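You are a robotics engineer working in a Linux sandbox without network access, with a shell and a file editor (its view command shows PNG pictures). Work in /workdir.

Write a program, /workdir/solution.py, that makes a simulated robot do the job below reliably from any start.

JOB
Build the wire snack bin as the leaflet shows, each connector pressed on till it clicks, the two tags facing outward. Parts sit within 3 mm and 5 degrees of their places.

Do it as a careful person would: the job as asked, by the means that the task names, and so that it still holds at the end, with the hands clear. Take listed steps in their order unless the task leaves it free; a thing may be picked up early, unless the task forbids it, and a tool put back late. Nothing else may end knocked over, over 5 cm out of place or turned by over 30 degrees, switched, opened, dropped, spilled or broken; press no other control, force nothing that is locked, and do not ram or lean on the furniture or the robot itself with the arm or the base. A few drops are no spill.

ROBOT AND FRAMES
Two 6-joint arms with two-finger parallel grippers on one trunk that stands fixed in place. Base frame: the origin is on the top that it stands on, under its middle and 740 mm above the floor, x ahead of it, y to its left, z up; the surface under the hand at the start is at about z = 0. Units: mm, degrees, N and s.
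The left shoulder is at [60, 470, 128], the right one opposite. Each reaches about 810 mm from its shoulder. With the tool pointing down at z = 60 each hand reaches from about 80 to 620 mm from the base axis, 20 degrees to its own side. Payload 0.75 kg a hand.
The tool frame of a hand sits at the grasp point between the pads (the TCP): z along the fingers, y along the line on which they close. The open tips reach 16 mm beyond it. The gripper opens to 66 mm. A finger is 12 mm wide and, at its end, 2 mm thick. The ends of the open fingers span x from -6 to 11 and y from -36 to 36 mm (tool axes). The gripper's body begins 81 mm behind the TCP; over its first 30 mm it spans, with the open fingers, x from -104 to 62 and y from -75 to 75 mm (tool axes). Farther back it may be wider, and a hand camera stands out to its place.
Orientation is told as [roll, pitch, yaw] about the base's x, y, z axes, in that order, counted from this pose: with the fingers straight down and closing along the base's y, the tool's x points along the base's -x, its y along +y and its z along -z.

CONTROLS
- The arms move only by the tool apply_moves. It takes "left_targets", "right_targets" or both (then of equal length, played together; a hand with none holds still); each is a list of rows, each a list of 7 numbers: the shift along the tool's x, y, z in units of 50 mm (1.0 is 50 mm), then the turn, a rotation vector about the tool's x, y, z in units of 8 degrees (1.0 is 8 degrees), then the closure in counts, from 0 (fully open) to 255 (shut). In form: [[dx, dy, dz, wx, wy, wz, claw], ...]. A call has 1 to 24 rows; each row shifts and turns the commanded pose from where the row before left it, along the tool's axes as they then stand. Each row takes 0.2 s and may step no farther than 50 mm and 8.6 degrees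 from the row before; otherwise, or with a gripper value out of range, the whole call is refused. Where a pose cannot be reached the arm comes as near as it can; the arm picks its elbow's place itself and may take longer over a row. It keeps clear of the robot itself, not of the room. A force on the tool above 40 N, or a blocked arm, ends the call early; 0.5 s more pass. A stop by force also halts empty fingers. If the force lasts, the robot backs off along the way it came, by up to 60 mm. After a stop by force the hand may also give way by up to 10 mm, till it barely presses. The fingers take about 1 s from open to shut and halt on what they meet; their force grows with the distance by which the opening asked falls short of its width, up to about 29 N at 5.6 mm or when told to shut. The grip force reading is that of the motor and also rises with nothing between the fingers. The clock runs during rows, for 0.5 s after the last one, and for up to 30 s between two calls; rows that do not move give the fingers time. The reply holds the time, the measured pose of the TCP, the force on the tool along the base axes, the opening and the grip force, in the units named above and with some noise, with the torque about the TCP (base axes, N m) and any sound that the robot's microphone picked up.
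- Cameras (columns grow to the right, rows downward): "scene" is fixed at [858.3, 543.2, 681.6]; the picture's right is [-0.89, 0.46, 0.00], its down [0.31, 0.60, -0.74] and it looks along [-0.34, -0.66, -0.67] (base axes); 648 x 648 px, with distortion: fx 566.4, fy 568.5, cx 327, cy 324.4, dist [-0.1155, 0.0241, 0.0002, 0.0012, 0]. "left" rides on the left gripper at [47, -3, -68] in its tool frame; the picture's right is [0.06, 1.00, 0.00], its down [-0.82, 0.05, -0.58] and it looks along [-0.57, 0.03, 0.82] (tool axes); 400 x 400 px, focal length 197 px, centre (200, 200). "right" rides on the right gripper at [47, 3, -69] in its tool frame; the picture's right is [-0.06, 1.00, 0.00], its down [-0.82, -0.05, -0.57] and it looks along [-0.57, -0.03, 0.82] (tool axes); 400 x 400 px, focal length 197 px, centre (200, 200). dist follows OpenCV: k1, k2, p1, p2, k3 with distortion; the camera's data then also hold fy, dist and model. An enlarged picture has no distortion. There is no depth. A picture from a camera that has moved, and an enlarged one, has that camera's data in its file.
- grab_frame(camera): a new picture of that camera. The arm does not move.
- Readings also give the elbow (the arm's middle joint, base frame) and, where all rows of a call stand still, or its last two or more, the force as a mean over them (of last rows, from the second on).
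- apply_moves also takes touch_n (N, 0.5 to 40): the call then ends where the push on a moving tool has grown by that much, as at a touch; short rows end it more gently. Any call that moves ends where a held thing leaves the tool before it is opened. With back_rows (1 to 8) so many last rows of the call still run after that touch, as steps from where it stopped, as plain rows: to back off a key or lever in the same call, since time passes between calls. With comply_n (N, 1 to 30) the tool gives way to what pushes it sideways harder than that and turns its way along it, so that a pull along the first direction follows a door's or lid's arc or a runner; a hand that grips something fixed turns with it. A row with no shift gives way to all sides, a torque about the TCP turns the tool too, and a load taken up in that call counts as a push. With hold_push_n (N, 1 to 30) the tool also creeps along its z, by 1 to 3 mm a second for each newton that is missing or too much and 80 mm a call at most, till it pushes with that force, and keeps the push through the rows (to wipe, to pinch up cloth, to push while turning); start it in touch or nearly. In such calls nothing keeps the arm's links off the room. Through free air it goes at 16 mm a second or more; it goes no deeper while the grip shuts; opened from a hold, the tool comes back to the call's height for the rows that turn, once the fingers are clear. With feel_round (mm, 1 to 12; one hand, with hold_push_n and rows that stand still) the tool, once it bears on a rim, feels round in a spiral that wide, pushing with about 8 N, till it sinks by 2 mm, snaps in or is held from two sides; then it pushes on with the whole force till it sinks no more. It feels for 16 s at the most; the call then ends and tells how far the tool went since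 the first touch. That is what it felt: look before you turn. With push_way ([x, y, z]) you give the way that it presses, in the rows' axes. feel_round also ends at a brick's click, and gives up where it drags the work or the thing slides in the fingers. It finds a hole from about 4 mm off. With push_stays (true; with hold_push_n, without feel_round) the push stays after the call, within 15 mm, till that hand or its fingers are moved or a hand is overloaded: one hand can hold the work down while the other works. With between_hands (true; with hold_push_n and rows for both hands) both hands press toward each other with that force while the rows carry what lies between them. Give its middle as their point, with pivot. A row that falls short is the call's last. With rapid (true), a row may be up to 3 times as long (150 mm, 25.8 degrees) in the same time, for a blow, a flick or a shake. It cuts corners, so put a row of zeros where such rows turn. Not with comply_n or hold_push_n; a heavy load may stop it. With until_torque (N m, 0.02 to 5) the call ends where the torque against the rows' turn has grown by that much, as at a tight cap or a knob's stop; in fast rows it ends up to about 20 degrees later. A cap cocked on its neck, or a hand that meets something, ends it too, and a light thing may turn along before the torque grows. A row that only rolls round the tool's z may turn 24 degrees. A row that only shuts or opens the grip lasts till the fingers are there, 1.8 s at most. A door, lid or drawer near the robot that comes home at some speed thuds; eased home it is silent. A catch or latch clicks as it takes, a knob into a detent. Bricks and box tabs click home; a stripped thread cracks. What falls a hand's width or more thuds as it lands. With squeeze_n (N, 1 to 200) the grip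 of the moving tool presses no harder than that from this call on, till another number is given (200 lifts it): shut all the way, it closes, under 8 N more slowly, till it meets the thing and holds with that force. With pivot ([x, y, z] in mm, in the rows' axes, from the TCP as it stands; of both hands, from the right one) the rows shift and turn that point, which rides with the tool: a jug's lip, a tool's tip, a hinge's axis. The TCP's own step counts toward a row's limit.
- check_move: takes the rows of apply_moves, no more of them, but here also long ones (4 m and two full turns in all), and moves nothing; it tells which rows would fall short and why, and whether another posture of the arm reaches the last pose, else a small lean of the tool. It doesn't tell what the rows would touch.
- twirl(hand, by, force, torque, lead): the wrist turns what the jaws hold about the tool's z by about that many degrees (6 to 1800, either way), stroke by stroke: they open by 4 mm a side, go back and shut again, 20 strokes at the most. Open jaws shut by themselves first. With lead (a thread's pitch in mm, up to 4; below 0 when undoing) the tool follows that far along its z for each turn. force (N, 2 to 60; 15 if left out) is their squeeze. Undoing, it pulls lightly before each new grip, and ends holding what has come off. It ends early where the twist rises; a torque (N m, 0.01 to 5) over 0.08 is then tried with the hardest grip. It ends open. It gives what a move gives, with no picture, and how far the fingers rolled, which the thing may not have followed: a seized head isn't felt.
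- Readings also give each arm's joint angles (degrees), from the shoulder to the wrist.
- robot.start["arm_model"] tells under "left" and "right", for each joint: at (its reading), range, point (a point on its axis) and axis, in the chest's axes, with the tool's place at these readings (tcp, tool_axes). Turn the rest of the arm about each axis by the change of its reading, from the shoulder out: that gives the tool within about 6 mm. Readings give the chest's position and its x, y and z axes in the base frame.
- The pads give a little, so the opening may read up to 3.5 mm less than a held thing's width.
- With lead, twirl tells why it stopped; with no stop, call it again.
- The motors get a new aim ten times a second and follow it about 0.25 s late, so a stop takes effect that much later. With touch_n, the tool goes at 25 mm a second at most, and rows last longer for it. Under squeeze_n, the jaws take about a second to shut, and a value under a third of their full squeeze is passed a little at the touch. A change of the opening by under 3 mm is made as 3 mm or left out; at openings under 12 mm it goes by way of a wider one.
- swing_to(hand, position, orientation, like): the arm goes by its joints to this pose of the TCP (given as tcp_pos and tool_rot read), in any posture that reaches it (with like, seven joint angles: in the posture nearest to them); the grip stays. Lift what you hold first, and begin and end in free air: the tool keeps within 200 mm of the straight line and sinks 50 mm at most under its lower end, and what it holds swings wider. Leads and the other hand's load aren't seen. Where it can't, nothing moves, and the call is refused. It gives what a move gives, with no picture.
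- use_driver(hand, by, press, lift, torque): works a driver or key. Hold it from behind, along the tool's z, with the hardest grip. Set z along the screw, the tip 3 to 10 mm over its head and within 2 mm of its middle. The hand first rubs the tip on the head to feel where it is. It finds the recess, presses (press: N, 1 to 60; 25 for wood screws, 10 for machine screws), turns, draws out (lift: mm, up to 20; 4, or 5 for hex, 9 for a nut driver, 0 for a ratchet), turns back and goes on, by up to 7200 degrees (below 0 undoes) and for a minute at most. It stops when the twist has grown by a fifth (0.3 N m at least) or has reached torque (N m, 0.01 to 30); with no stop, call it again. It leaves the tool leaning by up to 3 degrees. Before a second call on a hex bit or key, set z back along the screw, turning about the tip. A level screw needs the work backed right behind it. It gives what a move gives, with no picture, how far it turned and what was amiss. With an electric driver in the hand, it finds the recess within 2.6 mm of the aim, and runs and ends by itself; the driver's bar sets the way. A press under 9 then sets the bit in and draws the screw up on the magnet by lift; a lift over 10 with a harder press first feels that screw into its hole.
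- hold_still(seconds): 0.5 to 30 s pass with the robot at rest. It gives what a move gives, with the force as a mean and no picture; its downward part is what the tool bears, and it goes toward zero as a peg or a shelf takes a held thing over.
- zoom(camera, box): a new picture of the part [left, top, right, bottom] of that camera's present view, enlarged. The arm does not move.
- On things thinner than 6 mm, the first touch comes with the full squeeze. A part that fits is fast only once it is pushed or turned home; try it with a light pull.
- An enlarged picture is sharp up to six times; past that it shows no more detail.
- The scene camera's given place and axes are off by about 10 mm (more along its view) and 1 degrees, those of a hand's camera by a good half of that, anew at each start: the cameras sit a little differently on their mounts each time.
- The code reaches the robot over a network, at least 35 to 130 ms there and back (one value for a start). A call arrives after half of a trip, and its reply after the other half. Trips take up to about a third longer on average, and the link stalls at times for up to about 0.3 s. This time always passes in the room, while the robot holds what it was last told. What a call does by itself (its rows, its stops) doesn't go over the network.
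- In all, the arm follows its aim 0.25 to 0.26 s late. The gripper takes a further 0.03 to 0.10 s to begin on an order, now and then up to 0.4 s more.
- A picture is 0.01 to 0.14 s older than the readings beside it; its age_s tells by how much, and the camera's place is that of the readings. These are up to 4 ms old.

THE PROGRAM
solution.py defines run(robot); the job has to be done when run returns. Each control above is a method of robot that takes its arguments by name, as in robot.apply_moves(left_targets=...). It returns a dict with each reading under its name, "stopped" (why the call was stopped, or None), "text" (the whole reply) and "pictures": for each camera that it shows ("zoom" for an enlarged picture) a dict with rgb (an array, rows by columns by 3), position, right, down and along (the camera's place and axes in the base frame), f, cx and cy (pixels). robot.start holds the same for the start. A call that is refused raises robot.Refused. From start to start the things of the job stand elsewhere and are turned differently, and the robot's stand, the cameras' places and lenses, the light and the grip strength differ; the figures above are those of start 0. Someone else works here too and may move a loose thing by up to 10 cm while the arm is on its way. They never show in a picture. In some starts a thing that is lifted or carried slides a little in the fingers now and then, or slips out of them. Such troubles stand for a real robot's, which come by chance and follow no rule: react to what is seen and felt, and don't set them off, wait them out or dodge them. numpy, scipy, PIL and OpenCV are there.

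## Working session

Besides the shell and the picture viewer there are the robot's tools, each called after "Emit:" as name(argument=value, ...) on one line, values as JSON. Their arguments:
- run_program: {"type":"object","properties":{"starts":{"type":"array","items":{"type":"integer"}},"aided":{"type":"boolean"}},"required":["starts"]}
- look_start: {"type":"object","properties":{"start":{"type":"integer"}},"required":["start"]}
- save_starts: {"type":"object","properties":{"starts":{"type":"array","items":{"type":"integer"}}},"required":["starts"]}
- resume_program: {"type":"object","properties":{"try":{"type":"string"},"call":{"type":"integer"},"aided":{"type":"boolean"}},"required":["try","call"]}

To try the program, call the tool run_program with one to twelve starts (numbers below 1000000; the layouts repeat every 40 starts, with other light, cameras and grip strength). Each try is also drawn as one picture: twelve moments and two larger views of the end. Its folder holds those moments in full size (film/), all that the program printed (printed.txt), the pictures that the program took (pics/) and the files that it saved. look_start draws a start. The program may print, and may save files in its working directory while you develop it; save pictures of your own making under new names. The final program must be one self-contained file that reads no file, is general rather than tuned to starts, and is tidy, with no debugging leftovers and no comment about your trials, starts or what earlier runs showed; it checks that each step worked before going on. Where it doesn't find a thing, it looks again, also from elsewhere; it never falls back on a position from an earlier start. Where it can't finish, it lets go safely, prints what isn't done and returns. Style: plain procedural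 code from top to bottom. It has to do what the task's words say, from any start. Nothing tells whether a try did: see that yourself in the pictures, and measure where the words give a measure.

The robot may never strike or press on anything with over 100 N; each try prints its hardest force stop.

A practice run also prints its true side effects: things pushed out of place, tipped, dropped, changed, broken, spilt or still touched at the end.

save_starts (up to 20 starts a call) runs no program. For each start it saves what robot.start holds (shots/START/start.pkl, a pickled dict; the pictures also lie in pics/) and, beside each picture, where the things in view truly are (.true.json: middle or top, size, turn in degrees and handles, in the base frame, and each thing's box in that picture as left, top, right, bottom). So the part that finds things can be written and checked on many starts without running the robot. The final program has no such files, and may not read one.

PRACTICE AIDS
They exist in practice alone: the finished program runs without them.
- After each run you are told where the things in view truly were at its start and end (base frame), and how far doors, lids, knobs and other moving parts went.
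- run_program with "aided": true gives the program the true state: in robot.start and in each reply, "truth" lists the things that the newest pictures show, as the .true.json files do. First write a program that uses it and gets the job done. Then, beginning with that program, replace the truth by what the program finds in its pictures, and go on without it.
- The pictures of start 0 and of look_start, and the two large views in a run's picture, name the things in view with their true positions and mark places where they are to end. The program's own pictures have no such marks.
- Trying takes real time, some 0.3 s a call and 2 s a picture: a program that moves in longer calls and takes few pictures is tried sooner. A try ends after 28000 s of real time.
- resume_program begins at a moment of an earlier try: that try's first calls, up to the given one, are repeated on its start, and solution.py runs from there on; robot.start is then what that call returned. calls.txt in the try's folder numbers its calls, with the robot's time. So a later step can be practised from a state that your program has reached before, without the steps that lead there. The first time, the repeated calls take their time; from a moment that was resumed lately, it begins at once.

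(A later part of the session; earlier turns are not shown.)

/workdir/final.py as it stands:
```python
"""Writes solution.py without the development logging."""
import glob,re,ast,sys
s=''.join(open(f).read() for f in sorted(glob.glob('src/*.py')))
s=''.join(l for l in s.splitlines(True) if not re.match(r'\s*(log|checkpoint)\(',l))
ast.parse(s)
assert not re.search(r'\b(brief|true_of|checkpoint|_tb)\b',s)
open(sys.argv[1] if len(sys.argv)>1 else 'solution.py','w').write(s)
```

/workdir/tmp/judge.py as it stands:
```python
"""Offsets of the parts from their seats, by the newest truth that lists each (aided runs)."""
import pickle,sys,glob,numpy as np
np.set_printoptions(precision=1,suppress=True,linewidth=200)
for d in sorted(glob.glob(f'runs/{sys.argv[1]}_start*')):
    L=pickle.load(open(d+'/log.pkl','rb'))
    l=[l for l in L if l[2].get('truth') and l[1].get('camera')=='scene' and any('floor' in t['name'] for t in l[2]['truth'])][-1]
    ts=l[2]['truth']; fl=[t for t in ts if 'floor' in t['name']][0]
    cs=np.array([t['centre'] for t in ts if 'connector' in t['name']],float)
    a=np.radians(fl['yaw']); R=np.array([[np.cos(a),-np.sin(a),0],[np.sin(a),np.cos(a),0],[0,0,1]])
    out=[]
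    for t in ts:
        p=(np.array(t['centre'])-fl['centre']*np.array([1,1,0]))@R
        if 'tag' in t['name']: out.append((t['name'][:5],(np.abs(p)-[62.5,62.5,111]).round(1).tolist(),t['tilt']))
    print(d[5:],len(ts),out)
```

Emit:
run_program(starts=[139,140,141,142,143,144,145,146,147,148,149,160], aided=true)

```text
start 139: the program ran to its end; ended at 1657 s after 1302 calls; force stops 0; side effects: none; picture: runs/043_start139/film.png
truly, at the start (base frame, mm): wire bin floor middle [500.0, -52.0, 10.0], turned -178.0 degrees; wire grid middle [593.0, -290.0, 67.0], turned 98.0 degrees; wire grid middle [557.0, -295.0, 67.0], turned 98.0 degrees; wire grid middle [520.0, -300.0, 67.0], turned 98.0 degrees; wire grid middle [484.0, -305.0, 67.0], turned 98.0 degrees; wire grid middle [447.0, -311.0, 67.0], turned 98.0 degrees; wire grid middle [410.0, -316.0, 67.0], turned 98.0 degrees; wire grid middle [374.0, -321.0, 67.0], turned 98.0 degrees; sweet tag middle [368.0, 367.0, 36.0], turned 89.0 degrees; salty tag middle [366.0, 277.0, 36.0], turned 89.0 degrees; slotted connector middle [595.0, 269.0, 19.0], turned 37.0 degrees; slotted connector middle [606.0, 345.0, 16.0], turned 25.0 degrees; slotted connector middle [480.0, 246.0, 19.0], turned 180.0 degrees; slotted connector middle [486.0, 332.0, 19.0], turned 22.0 degrees; slotted connector middle [426.0, 280.0, 19.0], turned -171.0 degrees; slotted connector middle [428.0, 334.0, 19.0], turned -83.0 degrees
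truly, at the end (base frame, mm): wire bin floor middle [479.0, -71.0, 10.0], turned 158.0 degrees; wire grid middle [398.0, -106.0, 63.0], turned -112.0 degrees; wire grid middle [514.0, -153.0, 63.0], turned -22.0 degrees; wire grid middle [363.0, -24.0, 63.0], turned 68.0 degrees; wire grid middle [595.0, -118.0, 63.0], turned -22.0 degrees; wire grid middle [479.0, -71.0, 63.0], turned 68.0 degrees; wire grid middle [445.0, 10.0, 63.0], turned 158.0 degrees; wire grid middle [561.0, -36.0, 63.0], turned 79.0 degrees; sweet tag middle [398.0, -106.0, 112.0], turned -22.0 degrees; salty tag middle [514.0, -153.0, 112.0], turned -23.0 degrees; slotted connector middle [387.0, 34.0, 116.0], turned -22.0 degrees; slotted connector middle [503.0, -13.0, 116.0], turned -22.0 degrees; slotted connector middle [618.0, -60.0, 116.0], turned 158.0 degrees; slotted connector middle [456.0, -129.0, 116.0], turned 67.0 degrees; slotted connector middle [572.0, -176.0, 116.0], turned 158.0 degrees; slotted connector middle [340.0, -82.0, 116.0], turned 158.0 degrees

start 140: the program ran to its end; ended at 1963 s after 1437 calls; force stops 0; side effects: none; picture: runs/043_start140/film.png
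truly, at the start (base frame, mm): wire bin floor middle [556.0, 57.0, 10.0], turned -114.0 degrees; wire grid middle [652.0, -240.0, 67.0], turned 82.0 degrees; wire grid middle [615.0, -235.0, 67.0], turned 82.0 degrees; wire grid middle [578.0, -230.0, 67.0], turned 82.0 degrees; wire grid middle [542.0, -225.0, 67.0], turned 82.0 degrees; wire grid middle [505.0, -219.0, 67.0], turned 82.0 degrees; wire grid middle [468.0, -214.0, 67.0], turned 82.0 degrees; wire grid middle [432.0, -209.0, 67.0], turned 82.0 degrees; sweet tag middle [427.0, 256.0, 6.0], turned -177.0 degrees; salty tag middle [592.0, 458.0, 6.0], turned 7.0 degrees; slotted connector middle [666.0, 306.0, 16.0], turned -41.0 degrees; slotted connector middle [664.0, 425.0, 16.0], turned 89.0 degrees; slotted connector middle [555.0, 320.0, 19.0], turned 140.0 degrees; slotted connector middle [555.0, 400.0, 19.0], turned 165.0 degrees; slotted connector middle [485.0, 320.0, 19.0], turned -170.0 degrees; slotted connector middle [489.0, 408.0, 19.0], turned 35.0 degrees
truly, at the end (base frame, mm): wire bin floor middle [545.0, 96.0, 10.0], turned -115.0 degrees; wire grid middle [515.0, 179.0, 63.0], turned 155.0 degrees; wire grid middle [462.0, 66.0, 63.0], turned 155.0 degrees; wire grid middle [599.0, 209.0, 63.0], turned -116.0 degrees; wire grid middle [491.0, -17.0, 63.0], turned -14.0 degrees; wire grid middle [545.0, 96.0, 63.0], turned 154.0 degrees; wire grid middle [628.0, 125.0, 63.0], turned -115.0 degrees; wire grid middle [575.0, 13.0, 63.0], turned -26.0 degrees; sweet tag middle [515.0, 178.0, 112.0], turned -116.0 degrees; salty tag middle [462.0, 67.0, 112.0], turned -116.0 degrees; slotted connector middle [489.0, 123.0, 116.0], turned -115.0 degrees; slotted connector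 middle [542.0, 236.0, 116.0], turned -25.0 degrees; slotted connector middle [601.0, 69.0, 116.0], turned 155.0 degrees; slotted connector middle [548.0, -44.0, 116.0], turned 65.0 degrees; slotted connector middle [655.0, 182.0, 116.0], turned -115.0 degrees; slotted connector middle [435.0, 10.0, 116.0], turned -116.0 degrees
Setback: the left hand meets something.

start 141: the program ran to its end; ended at 1716 s after 1320 calls; force stops 0; side effects: none; picture: runs/043_start141/film.png
truly, at the start (base frame, mm): wire bin floor middle [483.0, 18.0, 10.0], turned 75.0 degrees; wire grid middle [595.0, -251.0, 67.0], turned 107.0 degrees; wire grid middle [560.0, -262.0, 67.0], turned 107.0 degrees; wire grid middle [524.0, -272.0, 67.0], turned 107.0 degrees; wire grid middle [489.0, -283.0, 67.0], turned 107.0 degrees; wire grid middle [453.0, -294.0, 67.0], turned 107.0 degrees; wire grid middle [418.0, -304.0, 67.0], turned 107.0 degrees; wire grid middle [382.0, -315.0, 67.0], turned 107.0 degrees; sweet tag middle [368.0, 351.0, 36.0], turned 90.0 degrees; salty tag middle [397.0, 194.0, 6.0], turned -137.0 degrees; slotted connector middle [607.0, 283.0, 16.0], turned -129.0 degrees; slotted connector middle [571.0, 218.0, 19.0], turned 38.0 degrees; slotted connector middle [485.0, 305.0, 19.0], turned 89.0 degrees; slotted connector middle [501.0, 370.0, 19.0], turned -175.0 degrees; slotted connector middle [504.0, 219.0, 19.0], turned 121.0 degrees; slotted connector middle [426.0, 329.0, 19.0], turned -66.0 degrees
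truly, at the end (base frame, mm): wire bin floor middle [485.0, 17.0, 10.0], turned 86.0 degrees; wire grid middle [427.0, 84.0, 63.0], turned -94.0 degrees; wire grid middle [418.0, -41.0, 63.0], turned 86.0 degrees; wire grid middle [494.0, 141.0, 63.0], turned 5.0 degrees; wire grid middle [475.0, -108.0, 63.0], turned -4.0 degrees; wire grid middle [485.0, 17.0, 63.0], turned 176.0 degrees; wire grid middle [552.0, 74.0, 63.0], turned 86.0 degrees; wire grid middle [542.0, -50.0, 63.0], turned -5.0 degrees; sweet tag middle [427.0, 84.0, 112.0], turned -95.0 degrees; salty tag middle [418.0, -42.0, 112.0], turned -94.0 degrees; slotted connector middle [556.0, 137.0, 116.0], turned 176.0 degrees; slotted connector middle [432.0, 146.0, 116.0], turned 85.0 degrees; slotted connector middle [413.0, -103.0, 116.0], turned -5.0 degrees; slotted connector middle [547.0, 12.0, 116.0], turned 86.0 degrees; slotted connector middle [422.0, 22.0, 116.0], turned 176.0 degrees; slotted connector middle [537.0, -113.0, 116.0], turned 175.0 degrees

start 142: the program ran to its end; ended at 1827 s after 1375 calls; force stops 0; side effects: none; picture: runs/043_start142/film.png
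truly, at the start (base frame, mm): wire bin floor middle [553.0, 27.0, 10.0], turned -93.0 degrees; wire grid middle [631.0, -220.0, 67.0], turned 103.0 degrees; wire grid middle [595.0, -229.0, 67.0], turned 103.0 degrees; wire grid middle [559.0, -237.0, 67.0], turned 103.0 degrees; wire grid middle [523.0, -246.0, 67.0], turned 103.0 degrees; wire grid middle [487.0, -255.0, 67.0], turned 103.0 degrees; wire grid middle [451.0, -263.0, 67.0], turned 103.0 degrees; wire grid middle [415.0, -272.0, 67.0], turned 103.0 degrees; sweet tag middle [475.0, 367.0, 14.0], turned -116.0 degrees; salty tag middle [475.0, 273.0, 14.0], turned -16.0 degrees; slotted connector middle [387.0, 374.0, 16.0], turned 108.0 degrees; slotted connector middle [629.0, 460.0, 16.0], turned 100.0 degrees; slotted connector middle [555.0, 320.0, 19.0], turned 140.0 degrees; slotted connector middle [565.0, 401.0, 19.0], turned 156.0 degrees; slotted connector middle [485.0, 319.0, 19.0], turned -170.0 degrees; slotted connector middle [496.0, 440.0, 19.0], turned -55.0 degrees
truly, at the end (base frame, mm): wire bin floor middle [472.0, 6.0, 10.0], turned -97.0 degrees; wire grid middle [418.0, 75.0, 63.0], turned -97.0 degrees; wire grid middle [403.0, -49.0, 63.0], turned -6.0 degrees; wire grid middle [487.0, 130.0, 63.0], turned 173.0 degrees; wire grid middle [457.0, -118.0, 63.0], turned -7.0 degrees; wire grid middle [472.0, 6.0, 63.0], turned 4.0 degrees; wire grid middle [542.0, 60.0, 63.0], turned 83.0 degrees; wire grid middle [527.0, -64.0, 63.0], turned 5.0 degrees; sweet tag middle [418.0, 77.0, 112.0], turned -97.0 degrees; salty tag middle [403.0, -49.0, 112.0], turned -97.0 degrees; slotted connector middle [549.0, 122.0, 116.0], turned -97.0 degrees; slotted connector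 middle [410.0, 13.0, 116.0], turned -7.0 degrees; slotted connector middle [534.0, -2.0, 116.0], turned 83.0 degrees; slotted connector middle [519.0, -126.0, 116.0], turned 83.0 degrees; slotted connector middle [425.0, 137.0, 116.0], turned 83.0 degrees; slotted connector middle [395.0, -111.0, 116.0], turned -7.0 degrees
solution.py:2201: UserWarning: Gimbal lock detected. Setting third angle to zero since it is not possible to uniquely determine all angles.
  step = plan(room, thing, seat)

start 143: the program ran to its end; ended at 1602 s after 1237 calls; force stops 0; side effects: none; picture: runs/043_start143/film.png
truly, at the start (base frame, mm): wire bin floor middle [549.0, 94.0, 10.0], turned -164.0 degrees; wire grid middle [643.0, -178.0, 67.0], turned 111.0 degrees; wire grid middle [608.0, -192.0, 67.0], turned 111.0 degrees; wire grid middle [574.0, -205.0, 67.0], turned 111.0 degrees; wire grid middle [539.0, -219.0, 67.0], turned 111.0 degrees; wire grid middle [505.0, -232.0, 67.0], turned 111.0 degrees; wire grid middle [470.0, -245.0, 67.0], turned 111.0 degrees; wire grid middle [436.0, -259.0, 67.0], turned 111.0 degrees; sweet tag middle [425.0, 405.0, 36.0], turned 90.0 degrees; salty tag middle [361.0, 274.0, 5.0], turned 143.0 degrees; slotted connector middle [652.0, 321.0, 19.0], turned 32.0 degrees; slotted connector middle [597.0, 259.0, 16.0], turned 95.0 degrees; slotted connector middle [555.0, 320.0, 19.0], turned 140.0 degrees; slotted connector middle [555.0, 400.0, 19.0], turned 165.0 degrees; slotted connector middle [485.0, 320.0, 19.0], turned -170.0 degrees; slotted connector middle [485.0, 400.0, 19.0], turned -145.0 degrees
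truly, at the end (base frame, mm): wire bin floor middle [520.0, 112.0, 10.0], turned -165.0 degrees; wire grid middle [564.0, 188.0, 63.0], turned 105.0 degrees; wire grid middle [443.0, 156.0, 63.0], turned 104.0 degrees; wire grid middle [641.0, 143.0, 63.0], turned -166.0 degrees; wire grid middle [399.0, 80.0, 63.0], turned 117.0 degrees; wire grid middle [520.0, 112.0, 63.0], turned 105.0 degrees; wire grid middle [596.0, 67.0, 63.0], turned -63.0 degrees; wire grid middle [475.0, 35.0, 63.0], turned -63.0 degrees; sweet tag middle [563.0, 188.0, 112.0], turned -165.0 degrees; salty tag middle [443.0, 157.0, 112.0], turned -166.0 degrees; slotted connector middle [504.0, 172.0, 116.0], turned 15.0 degrees; slotted connector middle [625.0, 204.0, 116.0], turned 105.0 degrees; slotted connector middle [415.0, 20.0, 116.0], turned 105.0 degrees; slotted connector middle [536.0, 51.0, 116.0], turned -165.0 degrees; slotted connector middle [383.0, 140.0, 116.0], turned -165.0 degrees; slotted connector middle [657.0, 83.0, 116.0], turned -75.0 degrees
solution.py:2201: UserWarning: Gimbal lock detected. Setting third angle to zero since it is not possible to uniquely determine all angles.
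  step = plan(room, thing, seat)

start 144: the program ran to its end; ended at 1623 s after 1262 calls; force stops 0; side effects: none; picture: runs/043_start144/film.png
truly, at the start (base frame, mm): wire bin floor middle [476.0, 16.0, 10.0], turned 156.0 degrees; wire grid middle [590.0, -218.0, 67.0], turned 89.0 degrees; wire grid middle [554.0, -217.0, 67.0], turned 89.0 degrees; wire grid middle [517.0, -216.0, 67.0], turned 89.0 degrees; wire grid middle [480.0, -216.0, 67.0], turned 89.0 degrees; wire grid middle [443.0, -215.0, 67.0], turned 89.0 degrees; wire grid middle [406.0, -214.0, 67.0], turned 89.0 degrees; wire grid middle [369.0, -213.0, 67.0], turned 89.0 degrees; sweet tag middle [535.0, 418.0, 10.0], turned 46.0 degrees; salty tag middle [375.0, 265.0, 36.0], turned 90.0 degrees; slotted connector middle [595.0, 249.0, 19.0], turned -127.0 degrees; slotted connector middle [612.0, 342.0, 16.0], turned 17.0 degrees; slotted connector middle [493.0, 224.0, 19.0], turned -152.0 degrees; slotted connector middle [522.0, 285.0, 19.0], turned 87.0 degrees; slotted connector middle [426.0, 210.0, 16.0], turned -171.0 degrees; slotted connector middle [444.0, 391.0, 19.0], turned -153.0 degrees
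truly, at the end (base frame, mm): wire bin floor middle [447.0, 27.0, 10.0], turned 176.0 degrees; wire grid middle [513.0, 85.0, 63.0], turned 176.0 degrees; wire grid middle [389.0, 93.0, 63.0], turned 87.0 degrees; wire grid middle [572.0, 19.0, 63.0], turned 86.0 degrees; wire grid middle [322.0, 35.0, 63.0], turned 86.0 degrees; wire grid middle [447.0, 26.0, 63.0], turned -82.0 degrees; wire grid middle [506.0, -40.0, 63.0], turned -86.0 degrees; wire grid middle [381.0, -32.0, 63.0], turned -4.0 degrees; sweet tag middle [513.0, 85.0, 112.0], turned 177.0 degrees; salty tag middle [388.0, 93.0, 112.0], turned 177.0 degrees; slotted connector middle [576.0, 81.0, 116.0], turned -94.0 degrees; slotted connector middle [326.0, 97.0, 116.0], turned -4.0 degrees; slotted connector middle [568.0, -44.0, 116.0], turned -4.0 degrees; slotted connector middle [443.0, -36.0, 116.0], turned -94.0 degrees; slotted connector middle [451.0, 89.0, 116.0], turned -94.0 degrees; slotted connector middle [318.0, -28.0, 116.0], turned -94.0 degrees

start 145: the program ran to its end; ended at 1611 s after 1260 calls; force stops 0; side effects: none; picture: runs/043_start145/film.png
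truly, at the start (base frame, mm): wire bin floor middle [513.0, 47.0, 10.0], turned -15.0 degrees; wire grid middle [605.0, -168.0, 67.0], turned 88.0 degrees; wire grid middle [568.0, -167.0, 67.0], turned 88.0 degrees; wire grid middle [531.0, -165.0, 67.0], turned 88.0 degrees; wire grid middle [494.0, -164.0, 67.0], turned 88.0 degrees; wire grid middle [457.0, -163.0, 67.0], turned 88.0 degrees; wire grid middle [420.0, -161.0, 67.0], turned 88.0 degrees; wire grid middle [383.0, -160.0, 67.0], turned 88.0 degrees; sweet tag middle [391.0, 415.0, 21.0], turned 178.0 degrees; salty tag middle [439.0, 449.0, 14.0], turned 8.0 degrees; slotted connector middle [601.0, 388.0, 19.0], turned -98.0 degrees; slotted connector middle [572.0, 442.0, 19.0], turned 96.0 degrees; slotted connector middle [510.0, 380.0, 19.0], turned 142.0 degrees; slotted connector middle [507.0, 460.0, 19.0], turned 167.0 degrees; slotted connector middle [449.0, 347.0, 19.0], turned 14.0 degrees; slotted connector middle [435.0, 504.0, 19.0], turned 49.0 degrees
truly, at the end (base frame, mm): wire bin floor middle [483.0, 43.0, 10.0], turned 8.0 degrees; wire grid middle [537.0, 114.0, 63.0], turned 98.0 degrees; wire grid middle [413.0, 97.0, 63.0], turned -173.0 degrees; wire grid middle [607.0, 60.0, 63.0], turned 98.0 degrees; wire grid middle [359.0, 27.0, 63.0], turned -74.0 degrees; wire grid middle [483.0, 43.0, 63.0], turned 106.0 degrees; wire grid middle [553.0, -11.0, 63.0], turned 97.0 degrees; wire grid middle [429.0, -27.0, 63.0], turned 7.0 degrees; sweet tag middle [536.0, 114.0, 112.0], turned -172.0 degrees; salty tag middle [412.0, 97.0, 112.0], turned -173.0 degrees; slotted connector middle [474.0, 105.0, 116.0], turned -82.0 degrees; slotted connector middle [598.0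, 122.0, 116.0], turned 98.0 degrees; slotted connector middle [615.0, -2.0, 116.0], turned 8.0 degrees; slotted connector middle [491.0, -19.0, 116.0], turned 7.0 degrees; slotted connector middle [367.0, -35.0, 116.0], turned 98.0 degrees; slotted connector middle [350.0, 89.0, 116.0], turned -82.0 degrees
solution.py:2201: UserWarning: Gimbal lock detected. Setting third angle to zero since it is not possible to uniquely determine all angles.
  step = plan(room, thing, seat)

start 146: the program ran to its end; ended at 1524 s after 1195 calls; force stops 0; side effects: none; picture: runs/043_start146/film.png
truly, at the start (base frame, mm): wire bin floor middle [483.0, 14.0, 10.0], turned 176.0 degrees; wire grid middle [606.0, -304.0, 67.0], turned 87.0 degrees; wire grid middle [569.0, -302.0, 67.0], turned 87.0 degrees; wire grid middle [532.0, -301.0, 67.0], turned 87.0 degrees; wire grid middle [495.0, -299.0, 67.0], turned 87.0 degrees; wire grid middle [458.0, -297.0, 67.0], turned 87.0 degrees; wire grid middle [421.0, -295.0, 67.0], turned 87.0 degrees; wire grid middle [384.0, -294.0, 67.0], turned 87.0 degrees; sweet tag middle [427.0, 321.0, 14.0], turned -35.0 degrees; salty tag middle [375.0, 265.0, 36.0], turned 90.0 degrees; slotted connector middle [575.0, 270.0, 19.0], turned 90.0 degrees; slotted connector middle [604.0, 322.0, 19.0], turned 93.0 degrees; slotted connector middle [505.0, 225.0, 19.0], turned 116.0 degrees; slotted connector middle [503.0, 299.0, 19.0], turned -104.0 degrees; slotted connector middle [511.0, 374.0, 19.0], turned 62.0 degrees; slotted connector middle [437.0, 235.0, 19.0], turned -83.0 degrees
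truly, at the end (base frame, mm): wire bin floor middle [455.0, -2.0, 10.0], turned 176.0 degrees; wire grid middle [514.0, -68.0, 63.0], turned -95.0 degrees; wire grid middle [389.0, -60.0, 63.0], turned -4.0 degrees; wire grid middle [580.0, -10.0, 63.0], turned 94.0 degrees; wire grid middle [331.0, 6.0, 63.0], turned 86.0 degrees; wire grid middle [455.0, -2.0, 63.0], turned 94.0 degrees; wire grid middle [522.0, 56.0, 63.0], turned 176.0 degrees; wire grid middle [397.0, 64.0, 63.0], turned 86.0 degrees; sweet tag middle [389.0, -61.0, 112.0], turned -3.0 degrees; salty tag middle [513.0, -68.0, 112.0], turned -4.0 degrees; slotted connector middle [459.0, 60.0, 116.0], turned 87.0 degrees; slotted connector middle [335.0, 68.0, 116.0], turned 86.0 degrees; slotted connector middle [584.0, 52.0, 116.0], turned 176.0 degrees; slotted connector middle [451.0, -64.0, 116.0], turned 176.0 degrees; slotted connector middle [576.0, -72.0, 116.0], turned 86.0 degrees; slotted connector middle [327.0, -56.0, 116.0], turned -3.0 degrees

start 147: the program ran to its end; ended at 1857 s after 1431 calls; force stops 0; side effects: none; picture: runs/043_start147/film.png
truly, at the start (base frame, mm): wire bin floor middle [543.0, 48.0, 10.0], turned -172.0 degrees; wire grid middle [653.0, -212.0, 67.0], turned 91.0 degrees; wire grid middle [616.0, -213.0, 67.0], turned 91.0 degrees; wire grid middle [579.0, -213.0, 67.0], turned 91.0 degrees; wire grid middle [542.0, -214.0, 67.0], turned 91.0 degrees; wire grid middle [505.0, -214.0, 67.0], turned 91.0 degrees; wire grid middle [468.0, -215.0, 67.0], turned 91.0 degrees; wire grid middle [431.0, -216.0, 67.0], turned 91.0 degrees; sweet tag middle [425.0, 405.0, 36.0], turned 90.0 degrees; salty tag middle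 [452.0, 309.0, 14.0], turned 90.0 degrees; slotted connector middle [631.0, 372.0, 19.0], turned -2.0 degrees; slotted connector middle [630.0, 449.0, 19.0], turned -162.0 degrees; slotted connector middle [563.0, 301.0, 19.0], turned 17.0 degrees; slotted connector middle [581.0, 383.0, 19.0], turned 180.0 degrees; slotted connector middle [498.0, 279.0, 19.0], turned -90.0 degrees; slotted connector middle [479.0, 459.0, 16.0], turned 147.0 degrees
truly, at the end (base frame, mm): wire bin floor middle [488.0, -6.0, 10.0], turned -163.0 degrees; wire grid middle [528.0, 73.0, 63.0], turned -163.0 degrees; wire grid middle [409.0, 35.0, 63.0], turned 107.0 degrees; wire grid middle [607.0, 32.0, 63.0], turned 107.0 degrees; wire grid middle [368.0, -43.0, 63.0], turned -61.0 degrees; wire grid middle [487.0, -6.0, 63.0], turned -162.0 degrees; wire grid middle [566.0, -47.0, 63.0], turned -60.0 degrees; wire grid middle [447.0, -84.0, 63.0], turned 17.0 degrees; sweet tag middle [529.0, 73.0, 112.0], turned -163.0 degrees; salty tag middle [410.0, 35.0, 112.0], turned -162.0 degrees; slotted connector middle [588.0, 92.0, 116.0], turned 18.0 degrees; slotted connector middle [626.0, -28.0, 116.0], turned 18.0 degrees; slotted connector middle [387.0, -103.0, 116.0], turned -162.0 degrees; slotted connector middle [469.0, 54.0, 116.0], turned -162.0 degrees; slotted connector middle [506.0, -65.0, 116.0], turned 107.0 degrees; slotted connector middle [350.0, 17.0, 116.0], turned -164.0 degrees
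Setback: the floor is not where it should be.

start 148: the program ran to its end; ended at 2081 s after 1624 calls; force stops 0; side effects: none; picture: runs/043_start148/film.png
truly, at the start (base frame, mm): wire bin floor middle [478.0, -41.0, 10.0], turned -46.0 degrees; wire grid middle [577.0, -308.0, 67.0], turned 91.0 degrees; wire grid middle [540.0, -309.0, 67.0], turned 91.0 degrees; wire grid middle [503.0, -310.0, 67.0], turned 91.0 degrees; wire grid middle [466.0, -311.0, 67.0], turned 91.0 degrees; wire grid middle [429.0, -311.0, 67.0], turned 91.0 degrees; wire grid middle [392.0, -312.0, 67.0], turned 91.0 degrees; wire grid middle [355.0, -313.0, 67.0], turned 91.0 degrees; sweet tag middle [365.0, 310.0, 20.0], turned 180.0 degrees; salty tag middle [421.0, 385.0, 14.0], turned -71.0 degrees; slotted connector middle [597.0, 225.0, 19.0], turned -147.0 degrees; slotted connector middle [599.0, 306.0, 19.0], turned -76.0 degrees; slotted connector middle [527.0, 282.0, 19.0], turned -12.0 degrees; slotted connector middle [534.0, 221.0, 19.0], turned -20.0 degrees; slotted connector middle [400.0, 240.0, 19.0], turned -20.0 degrees; slotted connector middle [466.0, 368.0, 19.0], turned -132.0 degrees
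truly, at the end (base frame, mm): wire bin floor middle [445.0, -35.0, 10.0], turned -68.0 degrees; wire grid middle [364.0, 0.0, 63.0], turned 112.0 degrees; wire grid middle [410.0, -116.0, 63.0], turned 112.0 degrees; wire grid middle [399.0, 81.0, 63.0], turned 111.0 degrees; wire grid middle [492.0, -151.0, 63.0], turned 22.0 degrees; wire grid middle [445.0, -35.0, 63.0], turned 22.0 degrees; wire grid middle [480.0, 46.0, 63.0], turned 112.0 degrees; wire grid middle [527.0, -70.0, 63.0], turned -147.0 degrees; sweet tag middle [365.0, -2.0, 112.0], turned -68.0 degrees; salty tag middle [411.0, -117.0, 112.0], turned -69.0 degrees; slotted connector middle [457.0, 104.0, 116.0], turned -68.0 degrees; slotted connector middle [550.0, -128.0, 116.0], turned -158.0 degrees; slotted connector middle [387.0, -58.0, 116.0], turned -68.0 degrees; slotted connector middle [503.0, -12.0, 116.0], turned -68.0 degrees; slotted connector middle [341.0, 58.0, 116.0], turned -68.0 degrees; slotted connector middle [434.0, -174.0, 116.0], turned -158.0 degrees
solution.py:2201: UserWarning: Gimbal lock detected. Setting third angle to zero since it is not possible to uniquely determine all angles.
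  step = plan(room, thing, seat)
Setback: the tag is not where it should be.

start 149: the program ran to its end; ended at 2010 s after 1515 calls; force stops 0; side effects: none; picture: runs/043_start149/film.png
truly, at the start (base frame, mm): wire bin floor middle [513.0, 43.0, 10.0], turned -123.0 degrees; wire grid middle [640.0, -239.0, 67.0], turned 91.0 degrees; wire grid middle [603.0, -239.0, 67.0], turned 91.0 degrees; wire grid middle [566.0, -239.0, 67.0], turned 91.0 degrees; wire grid middle [529.0, -240.0, 67.0], turned 91.0 degrees; wire grid middle [492.0, -240.0, 67.0], turned 91.0 degrees; wire grid middle [455.0, -241.0, 67.0], turned 91.0 degrees; wire grid middle [418.0, -241.0, 67.0], turned 91.0 degrees; sweet tag middle [567.0, 336.0, 14.0], turned -85.0 degrees; salty tag middle [425.0, 315.0, 36.0], turned 90.0 degrees; slotted connector middle [485.0, 460.0, 16.0], turned 90.0 degrees; slotted connector middle [662.0, 377.0, 16.0], turned 105.0 degrees; slotted connector middle [556.0, 263.0, 17.0], turned 78.0 degrees; slotted connector middle [555.0, 400.0, 19.0], turned 165.0 degrees; slotted connector middle [485.0, 320.0, 19.0], turned -170.0 degrees; slotted connector middle [485.0, 400.0, 19.0], turned -145.0 degrees
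truly, at the end (base frame, mm): wire bin floor middle [499.0, 59.0, 10.0], turned -96.0 degrees; wire grid middle [443.0, 128.0, 63.0], turned -96.0 degrees; wire grid middle [430.0, 4.0, 63.0], turned -6.0 degrees; wire grid middle [513.0, 184.0, 63.0], turned 174.0 degrees; wire grid middle [485.0, -65.0, 63.0], turned -91.0 degrees; wire grid middle [499.0, 59.0, 63.0], turned 174.0 degrees; wire grid middle [568.0, 115.0, 63.0], turned 84.0 degrees; wire grid middle [554.0, -10.0, 63.0], turned 174.0 degrees; sweet tag middle [444.0, 128.0, 112.0], turned -96.0 degrees; salty tag middle [430.0, 4.0, 112.0], turned -97.0 degrees; slotted connector middle [437.0, 66.0, 116.0], turned -6.0 degrees; slotted connector middle [450.0, 190.0, 116.0], turned 174.0 degrees; slotted connector middle [575.0, 177.0, 116.0], turned 84.0 degrees; slotted connector middle [561.0, 52.0, 116.0], turned 174.0 degrees; slotted connector middle [423.0, -58.0, 116.0], turned 174.0 degrees; slotted connector middle [547.0, -72.0, 116.0], turned 84.0 degrees
Setback: the tag does not go onto its seat.

start 160: the program ran to its end; ended at 1857 s after 1407 calls; force stops 0; side effects: none; picture: runs/043_start160/film.png
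truly, at the start (base frame, mm): wire bin floor middle [519.0, -90.0, 10.0], turned -112.0 degrees; wire grid middle [632.0, -361.0, 67.0], turned 88.0 degrees; wire grid middle [595.0, -360.0, 67.0], turned 88.0 degrees; wire grid middle [558.0, -358.0, 67.0], turned 88.0 degrees; wire grid middle [521.0, -357.0, 67.0], turned 88.0 degrees; wire grid middle [484.0, -355.0, 67.0], turned 88.0 degrees; wire grid middle [447.0, -354.0, 67.0], turned 88.0 degrees; wire grid middle [410.0, -352.0, 67.0], turned 88.0 degrees; sweet tag middle [425.0, 255.0, 36.0], turned 90.0 degrees; salty tag middle [444.0, 123.0, 14.0], turned 73.0 degrees; slotted connector middle [678.0, 118.0, 10.0], turned 148.0 degrees; slotted connector middle [666.0, 268.0, 16.0], turned -68.0 degrees; slotted connector middle [594.0, 137.0, 19.0], turned 58.0 degrees; slotted connector middle [563.0, 269.0, 19.0], turned -129.0 degrees; slotted connector middle [537.0, 150.0, 19.0], turned -177.0 degrees; slotted connector middle [469.0, 224.0, 19.0], turned -132.0 degrees
truly, at the end (base frame, mm): wire bin floor middle [476.0, -89.0, 10.0], turned -111.0 degrees; wire grid middle [441.0, -8.0, 63.0], turned -112.0 degrees; wire grid middle [395.0, -124.0, 63.0], turned -21.0 degrees; wire grid middle [522.0, 27.0, 63.0], turned -22.0 degrees; wire grid middle [431.0, -205.0, 63.0], turned -21.0 degrees; wire grid middle [476.0, -89.0, 63.0], turned -10.0 degrees; wire grid middle [557.0, -54.0, 63.0], turned -10.0 degrees; wire grid middle [512.0, -170.0, 63.0], turned 69.0 degrees; sweet tag middle [441.0, -7.0, 112.0], turned -112.0 degrees; salty tag middle [395.0, -124.0, 112.0], turned -111.0 degrees; slotted connector middle [464.0, 50.0, 116.0], turned 68.0 degrees; slotted connector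 middle [580.0, 4.0, 116.0], turned -111.0 degrees; slotted connector middle [418.0, -66.0, 116.0], turned 69.0 degrees; slotted connector middle [372.0, -182.0, 116.0], turned 159.0 degrees; slotted connector middle [534.0, -112.0, 116.0], turned 69.0 degrees; slotted connector middle [489.0, -228.0, 116.0], turned 159.0 degrees
```

```bash
cd /workdir && python3 tmp/judge.py 043; grep -h -E "SETBACK|END" runs/043_start*/log.txt | cut -c1-150; grep -n "as_euler" src/*.py exp/devlog.py; sed -n 2195,2203p solution.py
```

```text
043_start139 16 [('sweet', [-0.5, 0.3, 1.0], 0), ('salty', [0.7, 0.4, 1.0], 0)]
043_start140 16 [('sweet', [-0.9, -0.7, 1.0], 0), ('salty', [-1.1, 0.5, 1.0], 0)]
043_start141 16 [('sweet', [0.3, 0.0, 1.0], 0), ('salty', [1.0, 0.2, 1.0], 0)]
043_start142 16 [('sweet', [1.4, -0.2, 1.0], 0), ('salty', [0.5, -0.7, 1.0], 0)]
043_start143 16 [('sweet', [-1.3, -0.2, 1.0], 0), ('salty', [0.2, 0.9, 1.0], 0)]
043_start144 16 [('sweet', [-0.7, -0.0, 1.0], 0), ('salty', [1.0, -0.8, 1.0], 0)]
043_start145 16 [('sweet', [-0.1, 0.4, 1.0], 0), ('salty', [0.3, 0.9, 1.0], 0)]
043_start146 16 [('sweet', [-0.8, 1.0, 1.0], 0), ('salty', [-0.0, -0.7, 1.0], 0)]
043_start147 16 [('sweet', [-0.2, 1.1, 1.0], 0), ('salty', [0.1, -0.5, 1.0], 0)]
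043_start148 16 [('sweet', [-1.9, -0.7, 1.0], 0), ('salty', [0.8, -0.3, 1.0], 0)]
043_start149 16 [('sweet', [0.4, -0.6, 1.0], 0), ('salty', [-0.6, 0.4, 1.0], 0)]
043_start160 16 [('sweet', [1.5, -0.4, 1.0], 0), ('salty', [-0.8, 0.6, 1.0], 0)]
[1302|2874|146] END []
[899|2224|149] SETBACK the left hand meets something 
[1437|3259|215] END []
[1320|2939|155] END []
[1375|3156|220] END []
[1237|3053|139] END []
[1262|2789|175] END []
[1260|2918|151] END []
[1195|2583|149] END []
[72|445|61] SETBACK the floor is not where it should be 
[1431|3134|167] END []
[1493|3335|257] SETBACK the tag is not where it should be 
[1624|3636|279] END []
[1310|3129|159] SETBACK the tag does not go onto its seat 
[1515|3579|189] END []
[1407|3085|185] END []
src/c_arm.py:68:    angles = Rotation.from_matrix(T[:3, :3] @ TOOL_DOWN).as_euler("xyz", degrees=True)
exp/devlog.py:15:    return np.round(np.r_[T[:3, 3], Rotation.from_matrix(T[:3, :3]).as_euler('xyz', degrees=True)], 1)
def bring(room, thing, seat):
    """Takes a part to its seat, hold by hold."""
    actions = {"pick": pick_up, "hand over": hand_over, "put down": put_down, "fit": fit_in}
    for _ in range(9):
        if holder_of(room, thing) is None and thing.base is None:
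            inspect(room, thing)
        step = plan(room, thing, seat)
        log("STEP", step.action, thing.kind, step.arm.side)
        try:
```

```bash
cd /workdir && python3 final.py tmp/fin.py && wc tmp/fin.py && sed -n 1,405p tmp/fin.py
```

```text
  2421  15527 120483 tmp/fin.py
"""Builds the wire snack bin: seven grids into the floor, six connectors on top, two tags on the front.

Lengths are in mm, angles in degrees, poses are 4 x 4 matrices in the base frame.
"""
import itertools
import math
from types import SimpleNamespace

import cv2
import numpy as np
from scipy.optimize import least_squares
from scipy.sparse import coo_matrix
from scipy.sparse.csgraph import dijkstra
from scipy.spatial.distance import cdist
from scipy.spatial.transform import Rotation

# ------------------------------------------------------------------ poses

EX, EY, EZ = np.eye(3)
ORIGIN = np.zeros(3)
TOOL_DOWN = np.diag([-1.0, 1.0, -1.0])
TO_RADIANS = np.array([1, 1, 1, math.pi / 180, math.pi / 180, math.pi / 180])


def length(v):
    return np.linalg.norm(v, axis=-1)


def unit(v):
    v = np.asarray(v, float)
    return v / np.maximum(length(v), 1e-9)[..., None]


def about(axis, degrees):
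    """Rotation about axis 0, 1 or 2; several angles give several matrices."""
    angle = np.radians(degrees)
    R = np.zeros(np.shape(angle) + (3, 3))
    i, j = (axis + 1) % 3, (axis + 2) % 3
    R[..., axis, axis] = 1
    R[..., i, i] = R[..., j, j] = np.cos(angle)
    R[..., j, i] = np.sin(angle)
    R[..., i, j] = -R[..., j, i]
    return R


def turn(vector):
    """Rotation matrix of a rotation vector in radians."""
    return cv2.Rodrigues(np.array(vector, float))[0]


def turn_vector(R):
    return Rotation.from_matrix(R).as_rotvec()


def pose(R=np.eye(3), p=ORIGIN):
    T = np.zeros(np.broadcast_shapes(np.shape(R)[:-2], np.shape(p)[:-1]) + (4, 4))
    T[..., :3, :3], T[..., :3, 3], T[..., 3, 3] = R, p, 1
    return T


def shift(x=0.0, y=0.0, z=0.0):
    return pose(p=(x, y, z))


def spin(axis, degrees):
    return pose(about(axis, degrees))


def inverse(T):
    R = np.swapaxes(T[..., :3, :3], -1, -2)
    return pose(R, -(R @ T[..., :3, 3:])[..., 0])


def carry(T, points):
    """Points moved by a pose, or by each of several poses."""
    moved = np.asarray(points, float) @ np.swapaxes(T[..., :3, :3], -1, -2)
    return moved + (T[..., None, :3, 3] if np.ndim(points) > 1 else T[..., :3, 3])


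def nudge(step):
    """Pose of a step: shift in mm, then rotation vector in radians."""
    return pose(turn(step[3:]), step[:3])


def step_of(T):
    return np.concatenate([T[..., :3, 3], turn_vector(T[..., :3, :3])], axis=-1)


def apart(A, B):
    """Distance and angle between two poses."""
    step = step_of(inverse(A) @ B)
    return length(step[..., :3]), np.degrees(length(step[..., 3:]))


def blend(A, B, share):
    step = turn_vector(A[:3, :3].T @ B[:3, :3])
    return pose(A[:3, :3] @ turn(step * share), A[:3, 3] + share * (B[:3, 3] - A[:3, 3]))


def bearing(v):
    return np.degrees(np.arctan2(v[..., 1], v[..., 0]))


def tool_pose(p, heading, tilt):
    """Fingers at p, pointing down and by `tilt` toward `heading`."""
    return pose(about(2, heading) @ about(1, -np.asarray(tilt)) @ TOOL_DOWN, p)


def every(*values):
    """All combinations of the given values, one array for each."""
    return [axis.ravel() for axis in np.meshgrid(*values, indexing="ij")]


# ------------------------------------------------------------------ the arms' build

SIDES = ("left", "right")
SIGN = {"left": -1.0, "right": 1.0}
SHOULDER = {"left": np.array([60.0, 470.0, 128.2]), "right": np.array([60.0, -470.0, 128.2])}
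UPPER_ARM = np.array([60.0, 0.0, 300.0])
FOREARM, HAND = 300.0, 199.7
JOINT_LOW = np.array([-120.0, -70.0, 30.0, -130.0, 14.0, -168.0])
JOINT_HIGH = np.array([120.0, 65.0, 150.0, 130.0, 120.0, 168.0])


def chain(side, q):
    """Tool pose, and a point and the axis of each joint, at the joint angles q."""
    s = SIGN[side]
    waist = about(2, s * q[..., 0])
    elbow = SHOULDER[side] + waist @ about(1, q[..., 1]) @ UPPER_ARM
    forearm = waist @ about(1, q[..., 1] + q[..., 2])
    wrist = elbow + FOREARM * forearm[..., 2]
    rolled = forearm @ about(2, s * q[..., 3])
    R = rolled @ about(1, q[..., 4]) @ about(2, s * q[..., 5])
    shoulder = np.broadcast_to(SHOULDER[side], elbow.shape)
    points = np.stack([shoulder, shoulder, elbow, wrist, wrist, wrist], axis=-2)
    axes = np.stack([s * waist[..., 2], waist[..., 1], waist[..., 1], s * forearm[..., 2], rolled[..., 1],
                     s * R[..., 2]], axis=-2)
    return pose(R, wrist + HAND * R[..., 2]), points, axes


def forward(side, q):
    return chain(side, q)[0]


def jacobian(side, q):
    """Motion of the TCP (base axes; mm, radians) for a radian of each joint."""
    T, points, axes = chain(side, q)
    return np.vstack([np.cross(axes, T[:3, 3] - points).T, axes.T])


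def joints_for(side, T, like=None):
    """Joint angles for a tool pose, elbow up; NaN where it is too far."""
    s = SIGN[side]
    w = T[..., :3, 3] - HAND * T[..., :3, 2] - SHOULDER[side]
    upper = length(UPPER_ARM)
    cosine = (length(w) ** 2 - upper ** 2 - FOREARM ** 2) / (2 * upper * FOREARM)
    bend, kink = np.arccos(np.where(np.abs(cosine) > 1, np.nan, cosine)), math.atan2(UPPER_ARM[0], UPPER_ARM[2])
    lean = np.arctan2(length(w[..., :2]), w[..., 2]) - np.arctan2(FOREARM * np.sin(bend), upper + FOREARM * cosine)
    waist, shoulder, elbow = bearing(w), np.degrees(lean - kink), np.degrees(bend + kink)
    M = np.swapaxes(about(2, waist) @ about(1, shoulder + elbow), -1, -2) @ T[..., :3, :3]
    pitch = np.degrees(np.arccos(np.clip(M[..., 2, 2], -1, 1)))
    q = np.stack([s * waist, shoulder, elbow, s * bearing(M[..., 2]), pitch,
                  s * bearing(M[..., 2, :] * [-1, 1, 1])], axis=-1)
    if like is not None:
        q[..., 3::2] += 360 * np.round((like[3::2] - q[..., 3::2]) / 360)
    return q


def within_reach(side, T):
    """The tool pose, drawn in toward the shoulder if it would stretch the arm out."""
    w = T[:3, 3] - HAND * T[:3, 2] - SHOULDER[side]
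    return pose(p=-unit(w) * max(length(w) - 597, 0)) @ T


def posture_cost(q):
    """Infinite beyond the joints' working range; high near its ends and with the arm stretched out."""
    room_left = np.minimum(q - JOINT_LOW, JOINT_HIGH - q)
    cost = (np.maximum(1 - room_left / [20, 20, 30, 40, 25, 25], 0) ** 2) @ [1, 1, 4, 1, 2, 1]
    cost += (np.maximum(58 - q[..., 2], 0) / 11) ** 2
    return np.where((room_left > 0).all(axis=-1), cost + np.abs(q[..., 5]) / 400, np.inf)


def finger_balls():
    """One finger as balls (x, y, z, radius), y counted from its pad."""
    balls = []
    for z in (14.5, 11, 7, 2, -4, -11, -19, -28, -39, -52, -67):
        back = 16 - z
        inner, outer = 0.096 * back, np.interp(back, (0, 46, 71), (2, 21, 26))
        radius = max((outer - inner) / 2, 1.4)
        low, high = -min(6 + 0.38 * back, 34) + radius, min(6 + 0.31 * back, 29) - radius
        count = math.ceil((high - low) / max(4.5, 1.3 * radius)) + 1
        balls += [(x, inner + radius, z, radius) for x in np.linspace(low, high, count)]
    return np.array(balls)


FINGER = finger_balls()
PALM = np.array([(x, y, -94, 15.5) for x in (-23, -3, 17) for y in np.linspace(-63, 63, 7)]
                + [(-10, 0, -125, 35), (-10, 0, -160, 35), (-95, 0, -122, 33), (-55, 0, -110, 20),
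                   (50, 0, -88, 16), (36, 0, -100, 14)])


def hand_balls(opening):
    finger = FINGER + [0, opening / 2, 0, 0]
    return np.vstack([finger, finger * [1, -1, 1, 1], PALM])


def moved_balls(T, balls):
    centres = carry(T, balls[..., :3])
    return np.concatenate([centres, np.broadcast_to(balls[..., 3:], centres.shape[:-1] + (1,))], axis=-1)


def arm_balls(side, q, hand):
    """The whole arm as balls: first those of `hand` (tool frame), then forearm and upper arm."""
    T, points, _ = chain(side, q)
    shoulder, elbow, wrist = points[..., 1:2, :], points[..., 2:3, :], points[..., 3:4, :]
    shares = np.linspace(0, 1, 7, endpoint=False)[:, None]
    links = np.concatenate([wrist + shares * (elbow - wrist), elbow + shares * (shoulder - elbow)], axis=-2)
    radii = np.broadcast_to(np.minimum(44 + 3 * np.arange(14.0), 60)[:, None], links.shape[:-1] + (1,))
    return np.concatenate([moved_balls(T, hand), np.concatenate([links, radii], axis=-1)], axis=-2)

# ------------------------------------------------------------------ the things on the table
# A shape has solids (to keep clear of), wires (dark lines: two ends and a radius), marks (points on
# wires and edges that pictures are matched to) and balls (its bulk while it is carried).

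AT, ALONG, FACE_A, FACE_B, RADIUS, OUTLINE = slice(0, 3), slice(3, 6), slice(6, 9), slice(9, 12), 12, 13
BOARD_TOP = 9.0
FEET = [(x, y) for x in (-125.0, 0.0, 125.0) for y in (-62.5, 62.5)]
SQUARE_TURNS = np.array([spin(1, a) @ spin(2, b) for a in (0, 90, 180, 270) for b in (0, 180)])


def solid(centre, half, is_round=False, opaque=True, R=np.eye(3)):
    return SimpleNamespace(pose=pose(R, centre), half=np.array(half, float), is_round=is_round, opaque=opaque)


def moved_wires(T, wires):
    return np.hstack([carry(T, wires[:, :3]), carry(T, wires[:, 3:6]), wires[:, 6:]])


def moved_marks(T, marks):
    turned = (marks[:, 3:12].reshape(-1, 3) @ T[:3, :3].T).reshape(-1, 9)
    return np.hstack([carry(T, marks[:, AT]), turned, marks[:, 12:]])


def wire_marks(wires):
    shares = [(cell + part) / 5 for cell in range(5) for part in (0.27, 0.5, 0.73)]
    return [[*(w[:3] + share * (w[3:6] - w[:3])), *unit(w[3:6] - w[:3]), *[0] * 6, w[6], 0]
            for w in wires for share in shares]


def box_marks(box, spacing, outline=False):
    marks = []
    for axis, a, b in itertools.product(range(3), (-1, 1), (-1, 1)):
        along, first, second = np.roll(np.eye(3), -axis, axis=0)
        count = math.ceil(2 * box.half[axis] / spacing)
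        for share in (np.arange(count) + 0.5) * 2 / count - 1:
            point = box.pose[:3, 3] + box.half * (share * along + a * first + b * second)
            marks.append([*point, *along, *(a * first), *(b * second), 0, outline])
    return marks


def connector_marks():
    marks = []
    for angle in np.arange(0, 360, 7.5):
        out, around, _ = about(2, angle).T
        marks.append([*(17.7 * out + 9.7 * EZ), *around, *EZ, *out, 0, 0])
        if 20 < angle % 90 < 70:
            marks.append([*(18 * out - 10 * EZ), *around, *-EZ, *out, 0, 0])
        marks += [[*(18 * out + z * EZ), *EZ, *about(2, angle - 3.75)[:, 0], *about(2, angle + 3.75)[:, 0], 0, 1]
                  for z in (-7, -3.5, 0, 3.5, 7)]
        if angle % 90 == 0:
            marks += [[*(17.85 * out + y * around + z * EZ), *EZ, *out, *out, 0, 0]
                      for y in (-2.3, 2.3) for z in (-4, -2, 0, 2, 3.5)]
            marks += [[*(18 * out + y * around + 5 * EZ), *around, *out, *out, 0, 0] for y in (-0.8, 0.8)]
            marks += [[*(r * out + y * around - 10 * EZ), *out, *-EZ, *-EZ, 0, 0]
                      for y in (-4.3, 4.3) for r in (7, 10, 13, 16)]
    return marks


def shape(solids, wires=np.zeros((0, 7)), marks=(), balls=(), alike=(np.eye(4),)):
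    """`alike` lists the turns that leave the shape as it is."""
    return SimpleNamespace(solids=solids, wires=wires, marks=np.array(wire_marks(wires) + list(marks), float),
                           balls=np.array(balls, float), alike=np.array(alike))


def make_shapes():
    lines = np.linspace(-56, 56, 6)
    grid = np.array([[*ends, 2 if abs(at) > 50 else 1] for at in lines
                     for ends in ((at, 0, -56, at, 0, 56), (-56, 0, at, 56, 0, at))], float)
    fine = np.linspace(-56, 56, 21)
    grid_balls = [(x, 0, z, 2) for i, x in enumerate(fine) for k, z in enumerate(fine)
                  if i % 20 == 0 or k % 20 == 0 or i % 4 == k % 4 == 0]
    floor = np.vstack([moved_wires(pose(about(0, 90), (x, 0, 2)), grid) for x in (-62.5, 62.5)])
    leaning = pose(about(1, -31), (0, 0, 5.5))
    sheet = np.array(box_marks(solid((-1.5, 0, 148.5), (1.5, 210.5, 149.5)), 16, True), float)
    leaflet = [solid(carry(leaning, (-25, 0, 146)), (25, 211, 152), R=leaning[:3, :3]),
               solid(carry(leaning, (-15, 0, 260)), (27, 224, 52), opaque=False, R=leaning[:3, :3]),
               solid((-135, 0, 55), (60, 211, 55), opaque=False)]
    panels = np.array([(0, y, low, 0, y, low + 130, 0.4) for y in np.linspace(-202, 202, 5) for low in (7, 137)]
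                      + [(0, y, z, 0, y + 202, z, 0.4) for y in (-202, 0) for z in (7, 137, 267)], float)
    board = solid((0, 0, BOARD_TOP / 2), (128.5, 90, BOARD_TOP / 2))
    fins = [solid((-100, y, 27.3), (2.3, 26, 18.3)) for y in (-45, 45)]
    fin_marks = [mark for fin in fins for mark in box_marks(fin, 9) if mark[2] > BOARD_TOP + 1]
    rack = solid((0, 0, BOARD_TOP / 2), (139.5, 75, BOARD_TOP / 2))
    tag = [solid((0, 0, 15.5), (22, 5.5, 5.5)), solid((0, -4, -5.5), (22, 1.5, 15.5)), solid((0, 4, 2), (22, 1.5, 8))]
    tag_balls = [(x, y, z, 1.5) for x in np.linspace(-20.5, 20.5, 7)
                 for y, low in ((-4, -19.5), (4, -4.5)) for z in np.linspace(low, 19.5, 6)]
    rim = [(*about(2, angle)[:2, 0] * 15, z, 3) for angle in range(0, 360, 20) for z in (-7, 0, 7)]
    return {
        "grid": shape([solid(ORIGIN, (58, 2, 58), opaque=False)], grid, balls=grid_balls, alike=SQUARE_TURNS),
        "floor": shape([solid((0, 0, 2), (121, 58, 2), opaque=False)]
                       + [solid((x, y, 10), (18, 18, 10), is_round=True) for x, y in FEET], floor,
                       balls=[(x, y, 19, 18) for x in np.linspace(-125, 125, 11) for y in (-62.5, -21, 21, 62.5)]),
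        "connector": shape([solid(ORIGIN, (18, 18, 10), is_round=True)], marks=connector_marks(),
                           balls=rim + [(0, 0, 0, 10)], alike=spin(2, (0, 90, 180, 270))),
        "tag": shape(tag, marks=[mark for box in tag for mark in box_marks(box, 4, True)], balls=tag_balls),
        "rack": shape([rack] + [solid((0, y, 19), (135, 7, 10)) for y in (-56, 56)], marks=box_marks(rack, 25, True)),
        "board": shape([board] + fins, marks=box_marks(board, 16, True) + fin_marks),
        "leaflet": shape(leaflet, moved_wires(leaning, panels), moved_marks(leaning, sheet)),
        "unseen": shape([solid((480, 30, 65), (260, 540, 65), opaque=False),  # where things may stand at all
                         solid((210, 25, 132), (160, 330, 132), opaque=False)]),
    }


SHAPES = make_shapes()
LETTERING = solid((0, -5.5, -5.5), (18, 0.2, 4))
RACK_SLOTS = np.array([pose(about(2, 90), (37.0 * place, 0, 67)) for place in range(-3, 4)])
HOOKS = np.array([pose(about(2, way), (-100, y, 36)) for y in (-45, 45) for way in (-90, 90)])  # on the board's fins
PARTS = ("grid", "connector", "tag")


def new_seat(stage, kind, place, word=None):
    return SimpleNamespace(stage=stage, kind=kind, place=place, word=word)


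# The seats by the leaflet's steps. Their places are in the floor's frame, the front toward -y.
WORDS = ("sweet", "salty")
SEATS = ([new_seat(2, "grid", shift(x, 62.5, 63)) for x in (-62.5, 62.5)]
         + [new_seat(3, "grid", shift(x, 0, 63) @ spin(2, 90)) for x in (0, -125, 125)]
         + [new_seat(4, "grid", shift(x, -62.5, 63)) for x in (-62.5, 62.5)]
         + [new_seat(5, "connector", shift(x, y, 116)) for x, y in FEET]
         + [new_seat(6, "tag", shift(x, -62.5, 111), word) for x, word in zip((-62.5, 62.5), WORDS)])


def new_thing(kind, T, word=None, base=None):
    """`base` is the thing that it is fitted to and moves with, `word` is what a tag says."""
    return SimpleNamespace(kind=kind, shape=SHAPES[kind], pose=T, word=word, base=base,
                           seat=None, clicked=False, presses=0)


def things_of(room, kind):
    return [thing for thing in room.things if thing.kind == kind]


def missing(room, kind):
    return len(things_of(room, kind)) < sum(seat.kind == kind for seat in SEATS)


def part_on(room, seat):
    return next((thing for thing in room.things if thing.seat is seat), None)


def holder_of(room, thing):
    return next((arm for arm in room.arms.values() if arm.held is thing), None)


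def move_thing(room, thing, T):
    change = T @ inverse(thing.pose)
    for part in room.things:
        if part.base is thing:
            part.pose = change @ part.pose
    thing.pose = T


def others(room, *things):
    return [thing for thing in room.things if all(thing is not left_out for left_out in things)]


def forget(room, thing):
    """Notes that a part has to be looked for."""
    room.things = others(room, thing)
    room.lost_at.append(thing.pose[:3, 3] * [1, 1, 0])


def solids_of(things, opaque_only=False):
    """The robot's post and the things' solids as arrays: poses, half sizes, roundness."""
    listed = [(thing.pose @ s.pose, s.half, s.is_round) for thing in things for s in thing.shape.solids
              if s.opaque or not opaque_only]
    return [np.array(column) for column in zip((shift(z=900), (30, 30, 900), True), *listed)]


def gaps(solids, balls, plenty=60.0, table=True):
    """The gap between each ball and the nearest solid or the table."""
    flat = balls.reshape(-1, 4)
    gap = np.minimum(flat[:, 2] - flat[:, 3], plenty) if table else np.full(len(flat), float(plenty))
    reach = cdist(solids[0][:, :3, 3], flat[:, :3]) - flat[:, 3]
    for T, half, is_round, away in zip(*solids, reach):
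        near = np.flatnonzero(away < np.linalg.norm(half) + gap)
        if len(near):
            local = np.abs((flat[near, :3] - T[:3, 3]) @ T[:3, :3])
            if is_round:
                local[:, 0], local[:, 1] = length(local[:, :2]), 0
            beyond = local - half
            distance = length(np.maximum(beyond, 0)) + np.minimum(beyond.max(axis=1), 0)
            gap[near] = np.minimum(gap[near], distance - flat[near, 3])
    return gap.reshape(balls.shape[:-1])
```

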